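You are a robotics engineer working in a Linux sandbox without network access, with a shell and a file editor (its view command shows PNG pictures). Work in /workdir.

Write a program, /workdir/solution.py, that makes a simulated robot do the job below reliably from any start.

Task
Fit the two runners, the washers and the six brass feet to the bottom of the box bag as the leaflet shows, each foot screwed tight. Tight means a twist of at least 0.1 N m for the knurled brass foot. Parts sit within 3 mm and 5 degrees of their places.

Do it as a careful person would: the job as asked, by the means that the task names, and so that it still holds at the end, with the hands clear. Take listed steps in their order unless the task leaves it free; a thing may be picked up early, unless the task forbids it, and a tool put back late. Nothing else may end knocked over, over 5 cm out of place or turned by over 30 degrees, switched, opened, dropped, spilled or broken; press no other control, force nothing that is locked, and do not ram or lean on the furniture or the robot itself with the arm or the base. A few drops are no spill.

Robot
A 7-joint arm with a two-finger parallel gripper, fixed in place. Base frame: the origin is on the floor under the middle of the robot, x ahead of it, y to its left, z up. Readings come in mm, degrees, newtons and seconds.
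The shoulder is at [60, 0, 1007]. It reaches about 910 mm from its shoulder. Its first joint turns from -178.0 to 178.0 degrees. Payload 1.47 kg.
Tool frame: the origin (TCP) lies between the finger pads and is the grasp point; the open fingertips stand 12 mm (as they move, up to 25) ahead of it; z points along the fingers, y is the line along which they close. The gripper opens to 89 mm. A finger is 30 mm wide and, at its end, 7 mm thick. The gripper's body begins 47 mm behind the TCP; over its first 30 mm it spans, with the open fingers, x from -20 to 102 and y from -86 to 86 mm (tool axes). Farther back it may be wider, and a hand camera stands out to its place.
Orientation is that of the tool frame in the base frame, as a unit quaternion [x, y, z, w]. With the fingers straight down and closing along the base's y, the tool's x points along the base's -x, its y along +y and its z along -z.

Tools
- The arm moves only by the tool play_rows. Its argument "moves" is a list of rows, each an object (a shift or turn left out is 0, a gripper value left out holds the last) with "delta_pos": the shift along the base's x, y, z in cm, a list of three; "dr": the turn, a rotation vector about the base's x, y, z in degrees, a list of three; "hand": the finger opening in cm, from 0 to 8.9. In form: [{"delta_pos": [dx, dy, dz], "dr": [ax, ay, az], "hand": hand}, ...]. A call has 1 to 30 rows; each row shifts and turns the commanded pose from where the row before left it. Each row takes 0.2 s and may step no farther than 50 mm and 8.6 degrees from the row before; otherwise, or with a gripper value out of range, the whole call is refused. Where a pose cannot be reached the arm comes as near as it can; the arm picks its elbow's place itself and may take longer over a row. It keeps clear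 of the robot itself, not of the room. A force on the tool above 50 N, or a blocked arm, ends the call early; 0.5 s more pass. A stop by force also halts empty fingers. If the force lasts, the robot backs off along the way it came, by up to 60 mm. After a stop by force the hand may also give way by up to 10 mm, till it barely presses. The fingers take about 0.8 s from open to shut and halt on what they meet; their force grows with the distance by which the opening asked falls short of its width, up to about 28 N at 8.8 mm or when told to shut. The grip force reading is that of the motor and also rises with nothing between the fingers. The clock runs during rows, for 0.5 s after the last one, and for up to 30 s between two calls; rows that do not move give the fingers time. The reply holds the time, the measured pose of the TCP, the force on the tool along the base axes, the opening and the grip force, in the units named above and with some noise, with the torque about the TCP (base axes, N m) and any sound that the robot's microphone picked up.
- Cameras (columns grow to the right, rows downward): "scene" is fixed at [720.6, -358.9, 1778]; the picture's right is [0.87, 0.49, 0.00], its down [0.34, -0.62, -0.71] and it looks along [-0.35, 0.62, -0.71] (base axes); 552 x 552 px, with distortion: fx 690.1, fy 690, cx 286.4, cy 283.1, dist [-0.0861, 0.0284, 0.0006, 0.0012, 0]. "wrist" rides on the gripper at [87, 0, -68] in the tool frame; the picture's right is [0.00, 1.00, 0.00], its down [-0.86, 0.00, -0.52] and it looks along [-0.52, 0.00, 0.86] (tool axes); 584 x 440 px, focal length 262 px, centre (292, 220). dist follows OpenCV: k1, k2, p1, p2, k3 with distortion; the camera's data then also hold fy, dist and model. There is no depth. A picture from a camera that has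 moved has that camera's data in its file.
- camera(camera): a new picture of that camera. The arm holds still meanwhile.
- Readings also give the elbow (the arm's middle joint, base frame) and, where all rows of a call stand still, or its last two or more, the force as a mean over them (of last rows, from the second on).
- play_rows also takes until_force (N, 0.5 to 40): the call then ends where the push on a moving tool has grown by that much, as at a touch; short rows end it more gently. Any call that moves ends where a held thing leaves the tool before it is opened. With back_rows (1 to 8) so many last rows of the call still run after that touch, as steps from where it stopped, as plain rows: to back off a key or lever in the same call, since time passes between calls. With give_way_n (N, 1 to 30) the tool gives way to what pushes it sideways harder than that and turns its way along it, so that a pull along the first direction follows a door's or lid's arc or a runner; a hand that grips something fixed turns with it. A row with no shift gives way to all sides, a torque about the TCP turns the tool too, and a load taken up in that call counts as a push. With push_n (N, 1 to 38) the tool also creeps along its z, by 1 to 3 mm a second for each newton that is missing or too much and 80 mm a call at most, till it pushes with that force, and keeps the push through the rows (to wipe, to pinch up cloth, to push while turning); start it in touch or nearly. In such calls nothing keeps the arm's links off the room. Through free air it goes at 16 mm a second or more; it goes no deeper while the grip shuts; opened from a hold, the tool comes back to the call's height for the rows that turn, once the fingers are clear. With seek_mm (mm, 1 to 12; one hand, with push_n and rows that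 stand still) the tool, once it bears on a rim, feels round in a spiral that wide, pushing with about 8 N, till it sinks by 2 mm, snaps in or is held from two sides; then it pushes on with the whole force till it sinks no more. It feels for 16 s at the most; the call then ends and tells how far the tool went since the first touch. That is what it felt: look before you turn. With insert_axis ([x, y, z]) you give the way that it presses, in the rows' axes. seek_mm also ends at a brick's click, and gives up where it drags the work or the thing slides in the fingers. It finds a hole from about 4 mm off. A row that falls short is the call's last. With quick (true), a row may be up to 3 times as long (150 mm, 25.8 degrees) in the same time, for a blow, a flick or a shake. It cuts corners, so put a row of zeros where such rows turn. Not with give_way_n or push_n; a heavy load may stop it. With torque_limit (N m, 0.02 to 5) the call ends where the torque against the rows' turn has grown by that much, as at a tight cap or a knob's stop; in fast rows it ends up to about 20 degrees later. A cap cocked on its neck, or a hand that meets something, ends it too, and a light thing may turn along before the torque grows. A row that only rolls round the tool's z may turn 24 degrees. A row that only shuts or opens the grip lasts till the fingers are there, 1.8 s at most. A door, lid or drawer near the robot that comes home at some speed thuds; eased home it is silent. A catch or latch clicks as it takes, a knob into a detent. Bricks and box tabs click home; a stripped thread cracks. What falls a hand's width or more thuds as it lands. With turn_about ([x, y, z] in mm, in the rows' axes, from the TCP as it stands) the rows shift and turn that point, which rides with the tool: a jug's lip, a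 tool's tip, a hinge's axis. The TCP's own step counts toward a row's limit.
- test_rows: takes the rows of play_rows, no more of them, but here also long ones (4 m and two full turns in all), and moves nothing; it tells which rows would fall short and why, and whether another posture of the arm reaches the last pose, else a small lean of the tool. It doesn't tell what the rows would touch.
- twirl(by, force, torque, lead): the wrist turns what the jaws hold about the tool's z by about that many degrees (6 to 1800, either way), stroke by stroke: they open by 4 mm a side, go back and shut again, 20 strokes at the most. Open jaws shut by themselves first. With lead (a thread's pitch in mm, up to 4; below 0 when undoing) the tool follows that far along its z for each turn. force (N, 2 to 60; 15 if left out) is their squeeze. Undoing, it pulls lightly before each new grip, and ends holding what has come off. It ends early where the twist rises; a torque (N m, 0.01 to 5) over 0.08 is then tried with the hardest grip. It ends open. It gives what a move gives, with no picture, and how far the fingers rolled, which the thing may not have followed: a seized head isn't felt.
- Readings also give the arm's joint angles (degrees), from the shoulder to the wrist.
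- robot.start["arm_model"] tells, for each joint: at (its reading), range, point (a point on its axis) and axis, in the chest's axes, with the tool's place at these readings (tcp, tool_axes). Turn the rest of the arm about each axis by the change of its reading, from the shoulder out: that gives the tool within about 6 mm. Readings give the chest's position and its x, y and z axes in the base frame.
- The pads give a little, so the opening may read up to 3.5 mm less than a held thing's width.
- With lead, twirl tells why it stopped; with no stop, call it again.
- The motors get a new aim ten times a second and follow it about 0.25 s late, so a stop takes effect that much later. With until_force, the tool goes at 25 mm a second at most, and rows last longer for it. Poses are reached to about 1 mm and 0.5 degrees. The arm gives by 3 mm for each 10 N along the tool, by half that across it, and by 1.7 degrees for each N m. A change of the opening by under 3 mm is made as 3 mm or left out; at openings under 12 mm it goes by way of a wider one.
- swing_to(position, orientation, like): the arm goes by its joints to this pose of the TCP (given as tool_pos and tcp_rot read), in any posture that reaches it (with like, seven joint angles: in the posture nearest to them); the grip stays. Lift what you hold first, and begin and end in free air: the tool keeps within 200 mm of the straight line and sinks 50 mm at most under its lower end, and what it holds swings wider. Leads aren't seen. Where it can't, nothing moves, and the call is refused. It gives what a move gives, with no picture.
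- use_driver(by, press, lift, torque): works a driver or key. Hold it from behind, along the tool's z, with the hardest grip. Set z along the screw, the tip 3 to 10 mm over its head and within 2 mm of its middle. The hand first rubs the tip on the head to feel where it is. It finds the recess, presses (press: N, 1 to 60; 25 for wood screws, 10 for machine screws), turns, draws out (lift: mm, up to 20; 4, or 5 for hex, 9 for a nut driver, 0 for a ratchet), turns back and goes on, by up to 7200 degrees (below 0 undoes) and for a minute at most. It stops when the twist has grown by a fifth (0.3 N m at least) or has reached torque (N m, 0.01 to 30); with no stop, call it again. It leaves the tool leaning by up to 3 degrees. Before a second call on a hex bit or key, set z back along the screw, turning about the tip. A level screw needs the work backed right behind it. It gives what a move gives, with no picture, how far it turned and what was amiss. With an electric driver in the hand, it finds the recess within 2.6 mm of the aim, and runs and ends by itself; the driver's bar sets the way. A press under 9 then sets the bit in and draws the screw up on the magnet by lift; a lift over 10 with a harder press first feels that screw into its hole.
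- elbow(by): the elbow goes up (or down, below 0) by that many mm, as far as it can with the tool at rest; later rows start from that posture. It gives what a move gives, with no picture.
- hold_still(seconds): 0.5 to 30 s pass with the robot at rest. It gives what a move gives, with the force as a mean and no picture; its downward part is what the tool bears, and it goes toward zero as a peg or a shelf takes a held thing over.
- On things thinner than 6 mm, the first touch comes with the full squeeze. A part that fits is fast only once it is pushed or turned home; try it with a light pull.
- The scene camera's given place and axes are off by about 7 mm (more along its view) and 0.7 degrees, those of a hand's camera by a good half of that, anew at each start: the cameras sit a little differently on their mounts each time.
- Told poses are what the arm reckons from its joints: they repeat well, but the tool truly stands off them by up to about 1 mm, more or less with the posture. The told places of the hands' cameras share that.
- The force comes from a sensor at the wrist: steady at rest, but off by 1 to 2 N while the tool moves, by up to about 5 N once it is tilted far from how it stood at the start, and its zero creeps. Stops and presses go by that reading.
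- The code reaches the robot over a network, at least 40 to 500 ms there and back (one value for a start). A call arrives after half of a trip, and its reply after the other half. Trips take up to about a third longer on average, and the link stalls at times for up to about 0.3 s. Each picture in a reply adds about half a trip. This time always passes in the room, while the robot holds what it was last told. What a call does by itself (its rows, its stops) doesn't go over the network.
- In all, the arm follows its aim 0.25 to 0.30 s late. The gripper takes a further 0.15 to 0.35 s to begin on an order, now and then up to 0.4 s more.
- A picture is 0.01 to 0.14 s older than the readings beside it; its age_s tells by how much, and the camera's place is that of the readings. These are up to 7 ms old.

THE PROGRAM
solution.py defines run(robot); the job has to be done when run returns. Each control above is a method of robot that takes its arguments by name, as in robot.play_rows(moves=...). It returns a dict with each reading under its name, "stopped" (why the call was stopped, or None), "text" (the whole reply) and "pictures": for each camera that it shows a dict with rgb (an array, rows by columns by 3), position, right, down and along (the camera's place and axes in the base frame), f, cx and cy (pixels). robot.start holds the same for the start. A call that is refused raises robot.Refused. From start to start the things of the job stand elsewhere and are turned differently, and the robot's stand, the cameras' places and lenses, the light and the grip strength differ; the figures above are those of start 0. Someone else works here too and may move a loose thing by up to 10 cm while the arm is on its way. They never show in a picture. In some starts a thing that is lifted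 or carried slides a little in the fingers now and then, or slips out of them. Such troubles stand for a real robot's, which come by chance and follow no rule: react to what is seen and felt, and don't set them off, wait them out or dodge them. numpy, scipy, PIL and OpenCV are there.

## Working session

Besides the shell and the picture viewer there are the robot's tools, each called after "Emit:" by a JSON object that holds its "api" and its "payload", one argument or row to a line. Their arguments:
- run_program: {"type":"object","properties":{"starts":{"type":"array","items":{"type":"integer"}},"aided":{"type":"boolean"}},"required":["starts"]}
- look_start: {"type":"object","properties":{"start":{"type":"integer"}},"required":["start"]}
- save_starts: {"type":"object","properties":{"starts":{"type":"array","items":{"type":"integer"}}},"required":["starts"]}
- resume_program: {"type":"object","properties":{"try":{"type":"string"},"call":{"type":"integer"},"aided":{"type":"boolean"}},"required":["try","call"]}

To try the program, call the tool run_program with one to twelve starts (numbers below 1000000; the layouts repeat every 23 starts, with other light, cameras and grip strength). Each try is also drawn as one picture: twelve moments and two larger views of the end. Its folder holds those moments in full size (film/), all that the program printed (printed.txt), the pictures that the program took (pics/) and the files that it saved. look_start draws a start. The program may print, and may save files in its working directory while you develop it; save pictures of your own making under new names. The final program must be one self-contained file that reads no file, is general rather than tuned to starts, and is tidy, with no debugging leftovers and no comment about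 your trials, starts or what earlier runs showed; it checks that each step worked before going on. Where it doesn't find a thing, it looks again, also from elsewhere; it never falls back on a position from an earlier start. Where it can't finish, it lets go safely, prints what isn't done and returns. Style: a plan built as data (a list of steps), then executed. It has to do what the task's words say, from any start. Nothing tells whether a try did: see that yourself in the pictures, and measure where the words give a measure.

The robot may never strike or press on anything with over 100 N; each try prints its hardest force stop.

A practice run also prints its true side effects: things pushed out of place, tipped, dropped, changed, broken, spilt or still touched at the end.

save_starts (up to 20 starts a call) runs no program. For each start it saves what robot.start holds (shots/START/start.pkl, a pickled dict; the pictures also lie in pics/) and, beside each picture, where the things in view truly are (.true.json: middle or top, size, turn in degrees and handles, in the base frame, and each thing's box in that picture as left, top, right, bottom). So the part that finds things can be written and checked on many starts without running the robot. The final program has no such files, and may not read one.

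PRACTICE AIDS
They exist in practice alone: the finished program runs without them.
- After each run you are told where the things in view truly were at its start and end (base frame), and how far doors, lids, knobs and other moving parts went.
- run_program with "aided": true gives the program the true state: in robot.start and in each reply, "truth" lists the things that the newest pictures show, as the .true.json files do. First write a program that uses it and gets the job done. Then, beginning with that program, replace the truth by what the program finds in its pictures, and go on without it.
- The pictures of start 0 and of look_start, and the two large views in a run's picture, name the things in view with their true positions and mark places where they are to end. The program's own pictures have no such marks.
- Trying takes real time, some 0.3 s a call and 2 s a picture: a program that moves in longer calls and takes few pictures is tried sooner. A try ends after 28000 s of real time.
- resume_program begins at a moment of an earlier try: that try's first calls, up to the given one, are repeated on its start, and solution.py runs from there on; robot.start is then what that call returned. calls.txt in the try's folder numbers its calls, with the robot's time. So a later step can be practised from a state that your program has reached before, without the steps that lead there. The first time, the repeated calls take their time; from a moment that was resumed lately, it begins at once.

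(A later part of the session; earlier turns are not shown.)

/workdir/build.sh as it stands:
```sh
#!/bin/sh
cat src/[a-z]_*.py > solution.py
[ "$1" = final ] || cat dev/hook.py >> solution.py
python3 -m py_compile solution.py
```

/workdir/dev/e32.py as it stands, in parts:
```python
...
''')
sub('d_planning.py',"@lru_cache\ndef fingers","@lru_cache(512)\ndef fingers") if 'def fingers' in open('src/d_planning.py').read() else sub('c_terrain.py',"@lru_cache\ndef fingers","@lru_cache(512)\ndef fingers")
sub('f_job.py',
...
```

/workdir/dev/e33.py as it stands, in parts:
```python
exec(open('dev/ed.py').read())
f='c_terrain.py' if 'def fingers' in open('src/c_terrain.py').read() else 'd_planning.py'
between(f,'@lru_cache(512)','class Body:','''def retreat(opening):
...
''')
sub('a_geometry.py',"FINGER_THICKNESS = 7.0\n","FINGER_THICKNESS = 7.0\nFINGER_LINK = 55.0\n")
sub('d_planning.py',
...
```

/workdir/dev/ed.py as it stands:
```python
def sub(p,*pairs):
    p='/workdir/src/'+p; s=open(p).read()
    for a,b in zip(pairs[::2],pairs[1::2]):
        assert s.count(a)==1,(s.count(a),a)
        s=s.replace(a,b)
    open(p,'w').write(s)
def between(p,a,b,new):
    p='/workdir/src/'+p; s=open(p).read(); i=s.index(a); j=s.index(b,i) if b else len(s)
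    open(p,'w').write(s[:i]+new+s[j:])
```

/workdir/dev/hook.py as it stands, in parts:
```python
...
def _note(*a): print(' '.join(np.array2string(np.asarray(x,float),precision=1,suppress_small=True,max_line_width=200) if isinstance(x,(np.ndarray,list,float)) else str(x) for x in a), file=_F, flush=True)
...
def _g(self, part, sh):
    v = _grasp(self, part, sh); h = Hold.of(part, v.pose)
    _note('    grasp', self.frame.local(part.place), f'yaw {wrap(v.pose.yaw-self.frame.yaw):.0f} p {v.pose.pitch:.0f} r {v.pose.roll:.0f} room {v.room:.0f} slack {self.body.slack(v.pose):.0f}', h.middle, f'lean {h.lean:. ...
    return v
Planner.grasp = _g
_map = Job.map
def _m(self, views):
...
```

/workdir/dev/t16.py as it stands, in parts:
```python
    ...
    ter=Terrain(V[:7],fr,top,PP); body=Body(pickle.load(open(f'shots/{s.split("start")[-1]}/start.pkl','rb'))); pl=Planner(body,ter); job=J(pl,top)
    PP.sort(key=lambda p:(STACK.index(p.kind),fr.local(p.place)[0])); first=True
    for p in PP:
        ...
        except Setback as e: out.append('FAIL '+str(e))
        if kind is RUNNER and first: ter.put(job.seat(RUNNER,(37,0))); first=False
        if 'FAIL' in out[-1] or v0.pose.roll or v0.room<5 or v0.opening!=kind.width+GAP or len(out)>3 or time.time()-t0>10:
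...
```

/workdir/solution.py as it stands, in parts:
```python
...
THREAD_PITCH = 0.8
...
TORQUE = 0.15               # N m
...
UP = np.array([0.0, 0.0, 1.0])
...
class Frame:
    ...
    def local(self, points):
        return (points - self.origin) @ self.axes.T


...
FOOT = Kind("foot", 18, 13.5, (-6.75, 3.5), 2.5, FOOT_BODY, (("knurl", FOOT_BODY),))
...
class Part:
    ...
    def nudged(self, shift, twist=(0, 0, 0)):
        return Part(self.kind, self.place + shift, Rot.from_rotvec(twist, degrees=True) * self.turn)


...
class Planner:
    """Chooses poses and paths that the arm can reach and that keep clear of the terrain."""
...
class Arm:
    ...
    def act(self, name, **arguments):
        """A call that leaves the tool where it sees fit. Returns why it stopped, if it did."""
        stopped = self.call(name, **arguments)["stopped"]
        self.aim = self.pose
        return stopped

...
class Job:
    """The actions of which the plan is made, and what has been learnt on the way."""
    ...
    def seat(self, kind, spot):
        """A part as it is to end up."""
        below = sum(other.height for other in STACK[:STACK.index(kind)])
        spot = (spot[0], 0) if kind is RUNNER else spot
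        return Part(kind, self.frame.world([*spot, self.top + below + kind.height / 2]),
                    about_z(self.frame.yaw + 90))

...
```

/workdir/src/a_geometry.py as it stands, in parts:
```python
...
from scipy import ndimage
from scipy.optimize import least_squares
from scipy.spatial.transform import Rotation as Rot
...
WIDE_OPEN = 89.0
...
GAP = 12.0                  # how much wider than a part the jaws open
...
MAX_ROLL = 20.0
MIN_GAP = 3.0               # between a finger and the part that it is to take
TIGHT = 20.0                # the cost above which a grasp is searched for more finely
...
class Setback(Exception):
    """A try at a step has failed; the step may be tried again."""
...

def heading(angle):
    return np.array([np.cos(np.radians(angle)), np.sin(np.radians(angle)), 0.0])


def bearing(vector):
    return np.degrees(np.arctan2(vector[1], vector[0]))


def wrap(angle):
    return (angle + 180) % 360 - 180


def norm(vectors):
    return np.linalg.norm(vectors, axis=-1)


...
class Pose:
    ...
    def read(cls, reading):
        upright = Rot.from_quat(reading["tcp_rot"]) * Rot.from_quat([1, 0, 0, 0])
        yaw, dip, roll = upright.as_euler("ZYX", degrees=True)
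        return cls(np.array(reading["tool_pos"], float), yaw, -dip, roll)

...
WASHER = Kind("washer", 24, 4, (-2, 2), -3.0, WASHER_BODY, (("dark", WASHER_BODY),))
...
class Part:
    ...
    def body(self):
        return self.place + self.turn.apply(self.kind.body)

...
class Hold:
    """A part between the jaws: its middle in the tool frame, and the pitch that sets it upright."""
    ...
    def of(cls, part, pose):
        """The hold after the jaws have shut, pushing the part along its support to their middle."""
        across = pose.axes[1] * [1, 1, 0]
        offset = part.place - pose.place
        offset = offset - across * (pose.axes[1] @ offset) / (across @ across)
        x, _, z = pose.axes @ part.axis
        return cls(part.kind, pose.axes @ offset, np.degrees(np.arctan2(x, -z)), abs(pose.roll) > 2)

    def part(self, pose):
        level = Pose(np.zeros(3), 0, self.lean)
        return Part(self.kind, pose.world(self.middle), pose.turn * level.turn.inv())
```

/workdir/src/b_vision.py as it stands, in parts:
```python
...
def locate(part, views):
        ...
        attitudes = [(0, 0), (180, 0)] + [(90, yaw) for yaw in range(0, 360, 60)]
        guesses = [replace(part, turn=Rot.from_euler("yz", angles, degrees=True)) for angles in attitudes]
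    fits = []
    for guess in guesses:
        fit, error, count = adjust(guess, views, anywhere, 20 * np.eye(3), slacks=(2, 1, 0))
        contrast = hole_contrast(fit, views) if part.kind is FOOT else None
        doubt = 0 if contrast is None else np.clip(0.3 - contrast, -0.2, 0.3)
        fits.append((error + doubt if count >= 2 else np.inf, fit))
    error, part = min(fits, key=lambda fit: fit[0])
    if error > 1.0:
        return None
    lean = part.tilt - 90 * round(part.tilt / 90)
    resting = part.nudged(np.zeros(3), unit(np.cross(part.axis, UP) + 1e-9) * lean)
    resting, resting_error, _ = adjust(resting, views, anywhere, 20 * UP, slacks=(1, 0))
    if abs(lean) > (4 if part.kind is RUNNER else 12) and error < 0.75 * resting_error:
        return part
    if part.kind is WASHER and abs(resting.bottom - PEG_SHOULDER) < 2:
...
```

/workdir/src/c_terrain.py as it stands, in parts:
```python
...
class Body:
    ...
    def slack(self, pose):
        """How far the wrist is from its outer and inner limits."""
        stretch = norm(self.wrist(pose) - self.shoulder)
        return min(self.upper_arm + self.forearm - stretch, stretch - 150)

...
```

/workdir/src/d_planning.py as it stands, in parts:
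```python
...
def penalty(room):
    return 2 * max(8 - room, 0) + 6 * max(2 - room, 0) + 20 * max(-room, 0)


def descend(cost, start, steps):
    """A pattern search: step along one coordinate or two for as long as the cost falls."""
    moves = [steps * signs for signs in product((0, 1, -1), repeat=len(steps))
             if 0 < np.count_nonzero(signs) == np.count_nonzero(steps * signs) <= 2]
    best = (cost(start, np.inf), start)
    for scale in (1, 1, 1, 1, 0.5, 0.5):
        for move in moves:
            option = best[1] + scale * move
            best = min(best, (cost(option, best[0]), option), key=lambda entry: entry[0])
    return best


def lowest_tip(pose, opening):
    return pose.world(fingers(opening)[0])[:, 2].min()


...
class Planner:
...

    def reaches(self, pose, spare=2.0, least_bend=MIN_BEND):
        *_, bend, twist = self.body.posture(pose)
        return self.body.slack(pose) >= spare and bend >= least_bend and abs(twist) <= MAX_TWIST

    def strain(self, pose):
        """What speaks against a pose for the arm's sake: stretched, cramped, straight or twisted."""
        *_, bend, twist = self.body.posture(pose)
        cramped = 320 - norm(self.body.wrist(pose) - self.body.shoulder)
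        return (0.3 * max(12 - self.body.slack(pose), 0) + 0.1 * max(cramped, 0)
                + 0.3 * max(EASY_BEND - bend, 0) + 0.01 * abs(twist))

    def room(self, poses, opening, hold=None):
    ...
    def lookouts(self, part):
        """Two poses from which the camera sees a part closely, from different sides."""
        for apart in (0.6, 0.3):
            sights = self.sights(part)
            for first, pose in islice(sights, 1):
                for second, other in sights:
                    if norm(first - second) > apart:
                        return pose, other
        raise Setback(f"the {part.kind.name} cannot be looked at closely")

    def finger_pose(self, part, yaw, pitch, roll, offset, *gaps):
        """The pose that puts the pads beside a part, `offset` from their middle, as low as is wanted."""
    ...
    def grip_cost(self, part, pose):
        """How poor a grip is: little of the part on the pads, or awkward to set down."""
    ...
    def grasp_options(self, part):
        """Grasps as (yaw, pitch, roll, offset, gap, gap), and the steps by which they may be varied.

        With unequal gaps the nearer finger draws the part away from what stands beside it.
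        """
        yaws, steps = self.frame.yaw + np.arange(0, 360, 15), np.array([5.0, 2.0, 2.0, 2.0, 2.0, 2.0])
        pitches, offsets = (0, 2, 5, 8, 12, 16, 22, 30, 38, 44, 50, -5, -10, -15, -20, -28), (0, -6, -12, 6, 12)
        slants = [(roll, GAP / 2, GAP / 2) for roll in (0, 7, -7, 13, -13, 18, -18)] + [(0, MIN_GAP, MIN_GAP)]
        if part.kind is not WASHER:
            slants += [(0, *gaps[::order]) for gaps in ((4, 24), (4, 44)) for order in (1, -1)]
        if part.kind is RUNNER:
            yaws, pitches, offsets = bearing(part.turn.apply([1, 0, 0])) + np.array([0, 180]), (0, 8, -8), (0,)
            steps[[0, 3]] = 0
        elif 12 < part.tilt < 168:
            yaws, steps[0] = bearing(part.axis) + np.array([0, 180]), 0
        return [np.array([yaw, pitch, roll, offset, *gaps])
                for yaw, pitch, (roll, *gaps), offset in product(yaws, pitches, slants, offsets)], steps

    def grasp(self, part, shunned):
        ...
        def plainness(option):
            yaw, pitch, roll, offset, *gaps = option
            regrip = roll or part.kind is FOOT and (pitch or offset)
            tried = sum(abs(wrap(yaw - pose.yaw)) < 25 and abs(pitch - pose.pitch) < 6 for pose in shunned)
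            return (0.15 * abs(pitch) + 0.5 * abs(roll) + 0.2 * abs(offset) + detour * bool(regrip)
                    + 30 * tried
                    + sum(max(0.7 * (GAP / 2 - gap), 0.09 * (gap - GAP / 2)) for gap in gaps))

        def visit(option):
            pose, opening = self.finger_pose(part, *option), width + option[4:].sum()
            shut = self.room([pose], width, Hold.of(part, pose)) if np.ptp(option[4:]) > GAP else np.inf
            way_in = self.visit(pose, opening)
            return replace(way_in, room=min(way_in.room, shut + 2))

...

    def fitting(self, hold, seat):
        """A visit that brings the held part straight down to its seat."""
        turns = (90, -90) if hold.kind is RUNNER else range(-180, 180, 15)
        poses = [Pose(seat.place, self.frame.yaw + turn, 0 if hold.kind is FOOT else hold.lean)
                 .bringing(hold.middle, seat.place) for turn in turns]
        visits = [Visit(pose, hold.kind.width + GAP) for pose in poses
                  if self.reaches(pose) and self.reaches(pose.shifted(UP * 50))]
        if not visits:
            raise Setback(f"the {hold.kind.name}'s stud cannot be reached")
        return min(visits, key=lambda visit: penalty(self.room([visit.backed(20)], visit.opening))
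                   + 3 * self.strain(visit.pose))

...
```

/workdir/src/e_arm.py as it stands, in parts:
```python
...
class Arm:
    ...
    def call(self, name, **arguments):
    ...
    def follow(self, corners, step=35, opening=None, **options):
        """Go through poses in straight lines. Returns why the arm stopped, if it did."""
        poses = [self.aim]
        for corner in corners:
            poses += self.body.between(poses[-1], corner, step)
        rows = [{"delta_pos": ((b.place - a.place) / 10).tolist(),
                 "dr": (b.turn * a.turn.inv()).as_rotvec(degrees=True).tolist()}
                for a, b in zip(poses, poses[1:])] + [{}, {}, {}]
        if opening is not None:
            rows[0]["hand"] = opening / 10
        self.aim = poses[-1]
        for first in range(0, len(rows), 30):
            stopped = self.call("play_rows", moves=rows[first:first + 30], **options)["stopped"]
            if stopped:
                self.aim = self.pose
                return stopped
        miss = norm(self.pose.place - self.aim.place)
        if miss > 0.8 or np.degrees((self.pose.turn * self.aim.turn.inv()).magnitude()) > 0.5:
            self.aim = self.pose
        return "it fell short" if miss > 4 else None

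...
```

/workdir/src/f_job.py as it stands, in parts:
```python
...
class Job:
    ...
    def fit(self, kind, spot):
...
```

Emit:
{"api": "run_program", "payload": {
  "starts": [2,17],
  "aided": true
}}

```text
start 2: the program ran to its end; ended at 139 s after 69 calls; force stops 0; side effects: feet foot2 is still touched; picture: runs/021_start2/film.png
truly, at the start (base frame, mm): tan leather runner middle [453.0, 206.0, 759.0], turned -103.0 degrees; tan leather runner middle [507.0, 193.0, 759.0], turned -103.0 degrees; black washer middle [526.0, 369.0, 758.0], turned -80.0 degrees; black washer middle [585.0, 379.0, 758.0], turned -80.0 degrees; black washer middle [644.0, 390.0, 758.0], turned -80.0 degrees; black washer middle [549.0, -20.0, 758.0], turned -90.0 degrees; black washer middle [609.0, -20.0, 758.0], turned -90.0 degrees; black washer middle [669.0, -20.0, 758.0], turned -90.0 degrees; knurled brass foot middle [702.0, 400.0, 747.0], turned 27.0 degrees; knurled brass foot middle [793.0, 361.0, 747.0], turned 52.0 degrees; knurled brass foot middle [481.0, -102.0, 747.0], turned -20.0 degrees; knurled brass foot middle [533.0, 52.0, 747.0], turned -130.0 degrees; knurled brass foot middle [550.0, -134.0, 747.0], turned -46.0 degrees; runner rest middle [480.0, 200.0, 747.0], turned -103.0 degrees; red tint bottle middle [484.0, -194.0, 782.0], turned -94.0 degrees; upturned box bag middle [651.0, 175.0, 816.0], turned -90.0 degrees
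truly, at the end (base frame, mm): tan leather runner middle [453.0, 206.0, 759.0], turned -103.0 degrees; tan leather runner middle [507.0, 193.0, 759.0], turned -103.0 degrees; black washer middle [526.0, 369.0, 758.0], turned -80.0 degrees; black washer middle [585.0, 379.0, 758.0], turned -80.0 degrees; black washer middle [644.0, 390.0, 758.0], turned -80.0 degrees; black washer middle [549.0, -20.0, 758.0], turned -90.0 degrees; black washer middle [609.0, -20.0, 758.0], turned -90.0 degrees; black washer middle [669.0, -20.0, 758.0], turned -90.0 degrees; knurled brass foot middle [702.0, 400.0, 747.0], turned 27.0 degrees; knurled brass foot middle [654.0, 219.0, 917.0], turned -81.0 degrees; knurled brass foot middle [481.0, -102.0, 747.0], turned -20.0 degrees; knurled brass foot middle [533.0, 52.0, 747.0], turned -130.0 degrees; knurled brass foot middle [550.0, -134.0, 747.0], turned -46.0 degrees; upturned box bag middle [651.0, 175.0, 816.0], turned -90.0 degrees; runner rest middle [480.0, 200.0, 747.0], turned -103.0 degrees; fittings board middle [581.0, 406.0, 751.0], turned -80.0 degrees

start 17: the program ran to its end; ended at 174 s after 91 calls; force stops 0; side effects: none; picture: runs/021_start17/film.png
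truly, at the start (base frame, mm): tan leather runner middle [294.0, 373.0, 759.0], turned -49.0 degrees; tan leather runner middle [336.0, 410.0, 759.0], turned -49.0 degrees; black washer middle [223.0, 573.0, 758.0], turned -29.0 degrees; black washer middle [252.0, 626.0, 758.0], turned -29.0 degrees; black washer middle [281.0, 678.0, 758.0], turned -29.0 degrees; black washer middle [462.0, 250.0, 758.0], turned -47.0 degrees; black washer middle [506.0, 291.0, 758.0], turned -47.0 degrees; black washer middle [550.0, 332.0, 758.0], turned -47.0 degrees; knurled brass foot middle [189.0, 495.0, 747.0], turned 5.0 degrees; knurled brass foot middle [269.0, 779.0, 747.0], turned -105.0 degrees; knurled brass foot middle [437.0, 314.0, 747.0], turned 152.0 degrees; knurled brass foot middle [517.0, 159.0, 747.0], turned 30.0 degrees; knurled brass foot middle [626.0, 301.0, 750.0], turned 144.0 degrees; red tint bottle middle [550.0, 135.0, 782.0], turned -49.0 degrees; black tint bottle middle [606.0, 190.0, 782.0], turned -25.0 degrees; fittings board middle [524.0, 271.0, 751.0], turned -47.0 degrees
truly, at the end (base frame, mm): tan leather runner middle [294.0, 373.0, 759.0], turned -49.0 degrees; tan leather runner middle [336.0, 410.0, 759.0], turned -49.0 degrees; black washer middle [223.0, 573.0, 758.0], turned -29.0 degrees; black washer middle [252.0, 626.0, 758.0], turned -29.0 degrees; black washer middle [281.0, 678.0, 758.0], turned -29.0 degrees; knurled brass foot middle [189.0, 495.0, 747.0], turned 5.0 degrees; knurled brass foot middle [269.0, 779.0, 747.0], turned -105.0 degrees; knurled brass foot middle [482.0, 599.0, 747.0], turned -102.0 degrees; knurled brass foot middle [626.0, 301.0, 750.0], turned 144.0 degrees; upturned box bag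 middle [407.0, 514.0, 816.0], turned -45.0 degrees; fittings board middle [228.0, 639.0, 751.0], turned -29.0 degrees; leaflet middle [634.0, 676.0, 873.0], turned -40.0 degrees; runner rest middle [315.0, 392.0, 747.0], turned -49.0 degrees; fittings board middle [524.0, 271.0, 751.0], turned -47.0 degrees
fetch: the foot cannot be reached where it lies
fetch: the foot cannot be reached where it lies
fetch: the foot cannot be reached where it lies
```

```bash
cd /workdir; grep reach runs/021_start2/trace.txt | cut -c1-150; for s in 2 17; do sed -n '/# .* fetch/,$p' runs/021_start$s/trace.txt | grep -v -E "swing|hold_still" | cut -c1-135; done
```

```text
reach slack 7.4 miss 0.7 tilt 0.1 0. [ 0.4 57.7 -6.7 40.8  5.7 81.6 -3.9] 54.4 None
reach slack 5.5 miss 0.6 tilt 0.1 0. [ 0.2 59.1 -6.7 38.2  5.7 82.8 -3.8] 55.9 None
reach slack 3.5 miss 0.8 tilt 0.1 0. [ 0.  60.9 -6.6 35.1  5.7 84.2 -3.7] 57.3 None
reach slack 1.6 miss 0.6 tilt 0.1 -0. [-0.3 62.2 -6.5 32.7  5.7 85.2 -4.1] 58.7 None
reach slack -0.4 miss 0.2 tilt 0.1 -0. [-0.7 65.1 -6.3 27.4  5.7 87.6 -3.9] 60.1 None
reach slack -2.3 miss 1.6 tilt 0.2 -0. [-1.1 67.6 -5.8 22.7  5.3 89.6 -3.7] 61.7 None
reach slack -4.3 miss 3.3 tilt 0.2 -0. [-1.1 67.6 -5.8 22.7  5.3 89.6 -3.7] 62.5 None
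reach slack -6.3 miss 5.3 tilt 0.2 -0. [-1.1 67.6 -5.8 22.7  5.3 89.6 -3.7] 63.5 None
# 41 fetch
    46 locate foot [759.9 151.9 747.8] shift [-0.1  0.2 -1.8] tilt 0 true-est [ 0.2 -0.1  1.1] tilt 0
    grasp [106.1 -22.4 745.9] yaw 42 p 7 r 9 room 2 slack 2 [-11.9  -0.   23.5] lean 7
  49 play_rows t101 [771.2 146.9 799.7] F [ 0.1  0.2 -0.1] g 32.3 J [  7.   4.   8.  76. -37.] None []
    50 last_look foot shift [-0.2 -1.1  0. ] tilt 0.0 err 0.27 true-est [0.3 1.  1.1] tilt 0
  51 play_rows t105 [770.7 152.7 770.8] F [0.1 0.1 0.1] g 32.3 J [  8.   4.   8.  73. -37.] None []
  56 play_rows t118 [661.4 222.6 895.1] F [0.1 0.3 0.7] g 18.2 J [ 21.  -2.   3.  54. -12.] stopped in row 15: the force on the tool ch
    63 locate foot [653.4 218.2 870. ] shift [0.6 0.4 0.9] tilt 0 true-est [-0.   0.4 -0.9] tilt 0
    grasp [  0.2  43.9 870.9] yaw 15 p 0 r 0 room 12 slack 77 [ 0.   0.  20.7] lean 0
    66 last_look foot shift [0.9 0.2 0. ] tilt 0.0 err 0.27 true-est [-0.9  0.2 -0.9] tilt 0
  67 play_rows t136 [655.  218.8 891.8] F [0.1 0.5 0.2] g 30.4 J [26. -8.  5. 65.  2.] None []
# 41 fetch
    46 locate foot [482.4 598.9 747.7] shift [-0.   0.4 -0.2] tilt 0 true-est [-0.3 -0.3 -0.5] tilt 0
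  !! 46 the foot cannot be reached where it lies
    map 62 [2, 6, 6] edge 328. top 863.2 [-0.2 -2.1  3.8 -0.3  0.1  0.2]
    70 locate foot [482.2 599.  747.7] shift [ 0.3  0.4 -0.4] tilt 0 true-est [-0.5 -0.4 -0.3] tilt 0
  !! 70 the foot cannot be reached where it lies
    map 86 [2, 7, 6] edge 328. top 863.2 [-0.2 -2.1  3.8 -0.3  0.1  0.2]
    91 locate foot [482.3 598.9 747.9] shift [ 0.4  0.3 -0.5] tilt 0 true-est [-0.7 -0.2 -0.4] tilt 0
  !! 91 the foot cannot be reached where it lies
```

```bash
cd /workdir && python3 -c "import scipy; print(scipy.__version__)" && cat > dev/e34.py <<'EOF'
exec(open('dev/ed.py').read())
sub('a_geometry.py',"from scipy.optimize import least_squares","from scipy.optimize import differential_evolution, least_squares")
between('d_planning.py','def descend(','def lowest_tip','''def refine(cost, start, spread, seed):
    """The option of least cost within `spread` of `start`."""
    found = differential_evolution(lambda share: min(cost(start + spread * share), 1e4), [(-1, 1)] * len(start),
                                   x0=np.zeros(len(start)), popsize=8, maxiter=45, polish=False, seed=seed)
    return start + spread * found.x


''')
sub('d_planning.py',"def reaches(self, pose, spare=2.0,","def reaches(self, pose, spare=0.2,",
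"self.frame.yaw + np.arange(0, 360, 15), np.array([5.0, 2.0, 2.0, 2.0, 2.0, 2.0])","self.frame.yaw + np.arange(0, 360, 15), np.array([15, 12, 10, 6, 16, 16])",
"yaws, steps = self.frame.yaw","yaws, spread = self.frame.yaw",
"            steps[[0, 3]] = 0\n","            spread[[0, 3]] = 0\n",
"yaws, steps[0] = bearing(part.axis) + np.array([0, 180]), 0","yaws, spread[0] = bearing(part.axis) + np.array([0, 180]), 20",
"product(yaws, pitches, slants, offsets)], steps","product(yaws, pitches, slants, offsets)], spread",
"and the steps by which they may be varied","and how far they may be varied",
"        if part.kind is not WASHER:\n","        if part.kind is WASHER:\n            spread[4:] = 3\n        else:\n")
between('d_planning.py','        def visit(option):','    def fitting(self','''        def pose_of(option):
            """The pose, the opening, and the room that the jaws find as they draw the part along."""
            pose = self.finger_pose(part, *option)
            shut = self.room([pose], width, Hold.of(part, pose)) if np.ptp(option[4:]) > GAP else np.inf
            return pose, round(width + option[4:].sum(), 1), shut + 2

        def cost(option, bound=np.inf):
            """What speaks against the final pose; infinite once it is known to exceed the bound."""
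            if min(option[4:]) < MIN_GAP or width + sum(option[4:]) > WIDE_OPEN or abs(option[2]) > MAX_ROLL:
                return np.inf
            pose, opening, shut = pose_of(option)
            beyond = max(1 - self.body.slack(pose), 0)
            if not self.reaches(pose, -10):
                return np.inf
            total = (plainness(option) + self.strain(pose) + 30 * beyond
                     + penalty(min(self.room([pose], opening), shut)))
            return total + self.grip_cost(part, pose) if total < bound else np.inf

        def way_in(option):
            pose, opening, shut = pose_of(option)
            visit = self.visit(pose, opening)
            loss = penalty(visit.room) - penalty(min(self.room([pose], opening), shut))
            return cost(option) + max(loss, 0), replace(visit, room=min(visit.room, shut))

        options, spread = self.grasp_options(part)
        best, ranked = (np.inf, None), []
        for option in sorted(options, key=plainness):
            if plainness(option) >= best[0]:
                break
            ranked.append((cost(option, best[0] + 20), option))
            if ranked[-1][0] < best[0]:
                best = min(best, way_in(option), key=first)
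        if best[0] > TIGHT and (not best[1] or best[1].room < 6):
            starts = []
            for worth, option in sorted(ranked, key=first):
                if worth < np.inf and all(abs(wrap(option[0] - other[0])) > 20 for other in starts):
                    starts.append(option)
            best = min([best] + [way_in(refine(cost, start, spread, len(shunned))) for start in starts[:3]],
                       key=first)
        if not best[1] or best[1].room < -1.5:
            raise Setback(f"the {part.kind.name} cannot be reached where it lies")
        return best[1]

''')
s=open('src/d_planning.py').read().replace("key=lambda entry: entry[0]","key=first"); open('src/d_planning.py','w').write(s)
s=open('src/b_vision.py').read().replace("key=lambda entry: entry[0]","key=first").replace("key=lambda fit: fit[0]","key=first"); open('src/b_vision.py','w').write(s)
sub('d_planning.py',"""            for first, pose in islice(sights, 1):
                for second, other in sights:
                    if norm(first - second) > apart:
                        return pose, other""","""            for sight, pose in islice(sights, 1):
                for other_sight, other_pose in sights:
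                    if norm(sight - other_sight) > apart:
                        return pose, other_pose""")
sub('e_arm.py',"""        for first in range(0, len(rows), 30):
            stopped = self.call("play_rows", moves=rows[first:first + 30], **options)["stopped"]""","""        for done in range(0, len(rows), 30):
            stopped = self.call("play_rows", moves=rows[done:done + 30], **options)["stopped"]""")
sub('a_geometry.py',"def heading(angle):","def first(entry):\n    return entry[0]\n\n\ndef heading(angle):")
EOF
python3 dev/e34.py; grep -n "first" src/*.py | grep -v "key=first" ; sed -i 's/^    PP.sort(key=lambda p:(STACK.index(p.kind),fr.local(p.place)\[0\])); first=True/    PP.sort(key=lambda p:(STACK.index(p.kind),fr.local(p.place)[0])); fst=True/; s/RUNNER and first: ter.put(job.seat(RUNNER,(37,0))); first=False/RUNNER and fst: ter.put(job.seat(RUNNER,(37,0))); fst=False/' dev/t16.py
(timeout 570 python3 dev/t16.py 019_start2 019_start17 11 13 9 20 > dev/o1.txt 2>&1 & timeout 570 python3 dev/t16.py 3 1 10 7 15 12 18 19 > dev/o2.txt 2>&1; wait; cat dev/o1.txt dev/o2.txt | cut -c1-420)
```

```text
1.16.1
src/a_geometry.py:73:def first(entry):
src/b_vision.py:245:    """Parts of a kind that lie on or a little above this level, the clearest first."""
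src/d_planning.py:43:    """The ways to set a held part down, as (cost, pitch), the best first.
src/d_planning.py:122:        """Poses from which the camera has a close, free view of a part, the best first."""
t2 foot [-103. -309.] t0 yaw-105 p0 r0 o46 s-10 x0 z20 room9 sl227 1s
t2 foot [106. -23.] t0 yaw43 p7 r8 o35 s-4 x-12 z22 room2 sl3 | +regrip 38s
17 runner [-126.  -23.] t0 yaw86 p0 r-18 o38 s-0 x-0 z22 room12 sl192 | +regrip 1s
17 foot [-176. -328.] t180 yaw79 p-23 r0 o46 s-5 x-2 z26 room8 sl248 | DOWN [-0. 42.] yaw90 p56 o24.0 tilt101 room2 | yaw90 p-13 r0 o25 s0 x-5 z21 room3 sl58 | DOWN [-0. 42.] yaw90 p53 o24.0 tilt24 room3 | yaw0 p0 r0 o30 s0 x0 z21 room8 sl78 42s
17 foot [   2. -305.] t29 yaw99 p0 r13 o30 s-0 x-6 z21 room12 sl30 | +regrip 3s
17 foot [111.   8.] t0 yaw43 p12 r8 o43 s-9 x-12 z22 room1 sl1 | +regrip 35s
11 runner [-144.   12.] t0 yaw96 p0 r0 o32 s0 x0 z20 room8 sl238 0s
11 foot [-63. 144.] t0 yaw95 p-1 r-10 o46 s6 x-9 z23 room4 sl147 | +regrip 43s
11 foot [  25. -164.] t0 yaw45 p0 r7 o30 s-0 x12 z22 room7 sl91 | +regrip 18s
13 foot [-70. 154.] t0 yaw99 p-1 r-10 o42 s6 x-1 z23 room6 sl211 | +regrip 39s
13 foot [ -59. -297.] t90 yaw-6 p-3 r7 o49 s6 x-6 z20 room9 sl163 | +regrip 8s
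9 runner [-119.  -23.] t0 yaw90 p-8 r-18 o38 s-0 x-0 z24 room10 sl43 | +regrip 0s
9 foot [-234.   49.] t0 yaw60 p0 r0 o30 s0 x0 z21 room12 sl49 19s
9 foot [-142. -227.] t0 yaw-15 p-28 r0 o30 s-0 x6 z23 room12 sl163 | +regrip 22s
9 foot [ 101. -203.] t0 yaw0 p12 r0 o30 s0 x-6 z21 room10 sl223 | +regrip 11s
20 foot [-95. 156.] t0 yaw105 p0 r0 o46 s10 x-0 z20 room8 sl207 0s
20 foot [ -89. -266.] t180 yaw15 p-20 r0 o46 s-10 x-0 z24 room8 sl199 | DOWN [0. 0.] yaw90 p54 o24.0 tilt106 room3 | yaw90 p-13 r0 o24 s0 x-5 z21 room3 sl144 | DOWN [-0. 42.] yaw90 p56 o24.0 tilt21 room2 | yaw0 p0 r0 o30 s0 x0 z21 room8 sl154 31s
20 foot [ 69. 271.] t0 yaw-45 p0 r0 o46 s-10 x-0 z20 room12 sl7 1s
3 runner [-131.   34.] t0 yaw101 p0 r-13 o38 s-0 x0 z20 room9 sl218 | +regrip 1s
3 foot [ 80. 156.] t0 yaw-75 p-0 r6 o30 s0 x11 z21 room8 sl4 | +regrip 34s
3 foot [126. -73.] t0 yaw30 p0 r0 o46 s-10 x-0 z20 room10 sl19 1s
1 foot [106. -89.] t0 yaw34 p-2 r7 o36 s-3 x-12 z22 room8 sl83 | +regrip 40s
10 runner [-134.   -4.] t0 yaw103 p0 r-13 o38 s-0 x-0 z20 room12 sl239 | +regrip 1s
10 foot [-13. 309.] t0 yaw90 p38 r0 o30 s0 x-12 z20 room6 sl14 | +regrip 12s
10 foot [   9. -311.] t0 yaw-90 p0 r0 o46 s10 x-0 z20 room8 sl89 0s
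7 foot [ 79. 293.] t0 yaw30 p37 r-4 o35 s2 x-9 z23 room7 sl7 | +regrip 26s
15 runner [-123.  -11.] t0 yaw85 p0 r-18 o38 s-0 x-0 z22 room12 sl214 | +regrip 1s
15 foot [137.  20.] t0 yaw45 p16 r0 o46 s-10 x-6 z22 room7 sl3 | +regrip 13s
12 runner [-144.   13.] t0 yaw84 p0 r0 o32 s0 x0 z20 room7 sl245 0s
18 runner [-143.  -32.] t0 yaw92 p0 r0 o32 s0 x0 z20 room7 sl214 0s
19 runner [-145.  -45.] t0 yaw82 p0 r0 o32 s0 x0 z20 room9 sl180 0s
19 foot [-219. -239.] t0 yaw0 p0 r0 o30 s0 x0 z21 room12 sl68 12s
19 foot [114.  40.] t0 yaw-45 p0 r-7 o30 s-0 x-12 z22 room9 sl13 | +regrip 12s
19 foot [ 126. -307.] t0 yaw-30 p0 r0 o30 s0 x0 z21 room3 sl80 5s
```

```bash
cd /workdir && cat > dev/fast.py <<'EOF'

# ---- fast mode: only start the thread
def _short(self):
    self.hold = None; self.arm.act("twirl", by=300, lead=THREAD_PITCH, torque=TORQUE)
Job.tighten = _short
_confirm = Job.confirm
Job.confirm = lambda self, seat: _confirm(self, seat.nudged(UP * 4) if seat.kind is FOOT else seat)
EOF
python3 - <<'EOF'
s=open('/workdir/dev/hook.py').read()
s=s.replace("room {v.room:.0f} slack","o {v.opening:.0f} room {v.room:.0f} slack")
s=s.replace("_map = Job.map","""_rest = Planner.resting_place
def _r(self, hold, top, taken):
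    v = _rest(self, hold, top, taken); q = hold.part(v.pose)
    _note('    rest', self.frame.local(q.place), f'yaw {wrap(v.pose.yaw-self.frame.yaw):.0f} p {v.pose.pitch:.0f} o {v.opening:.0f} room {v.room:.0f} tilt {q.tilt:.0f}')
    return v
Planner.resting_place = _r
_map = Job.map""")
open('/workdir/dev/hook.py','w').write(s)
EOF
./build.sh && cat dev/fast.py >> solution.py
```

```text
(no output)
```

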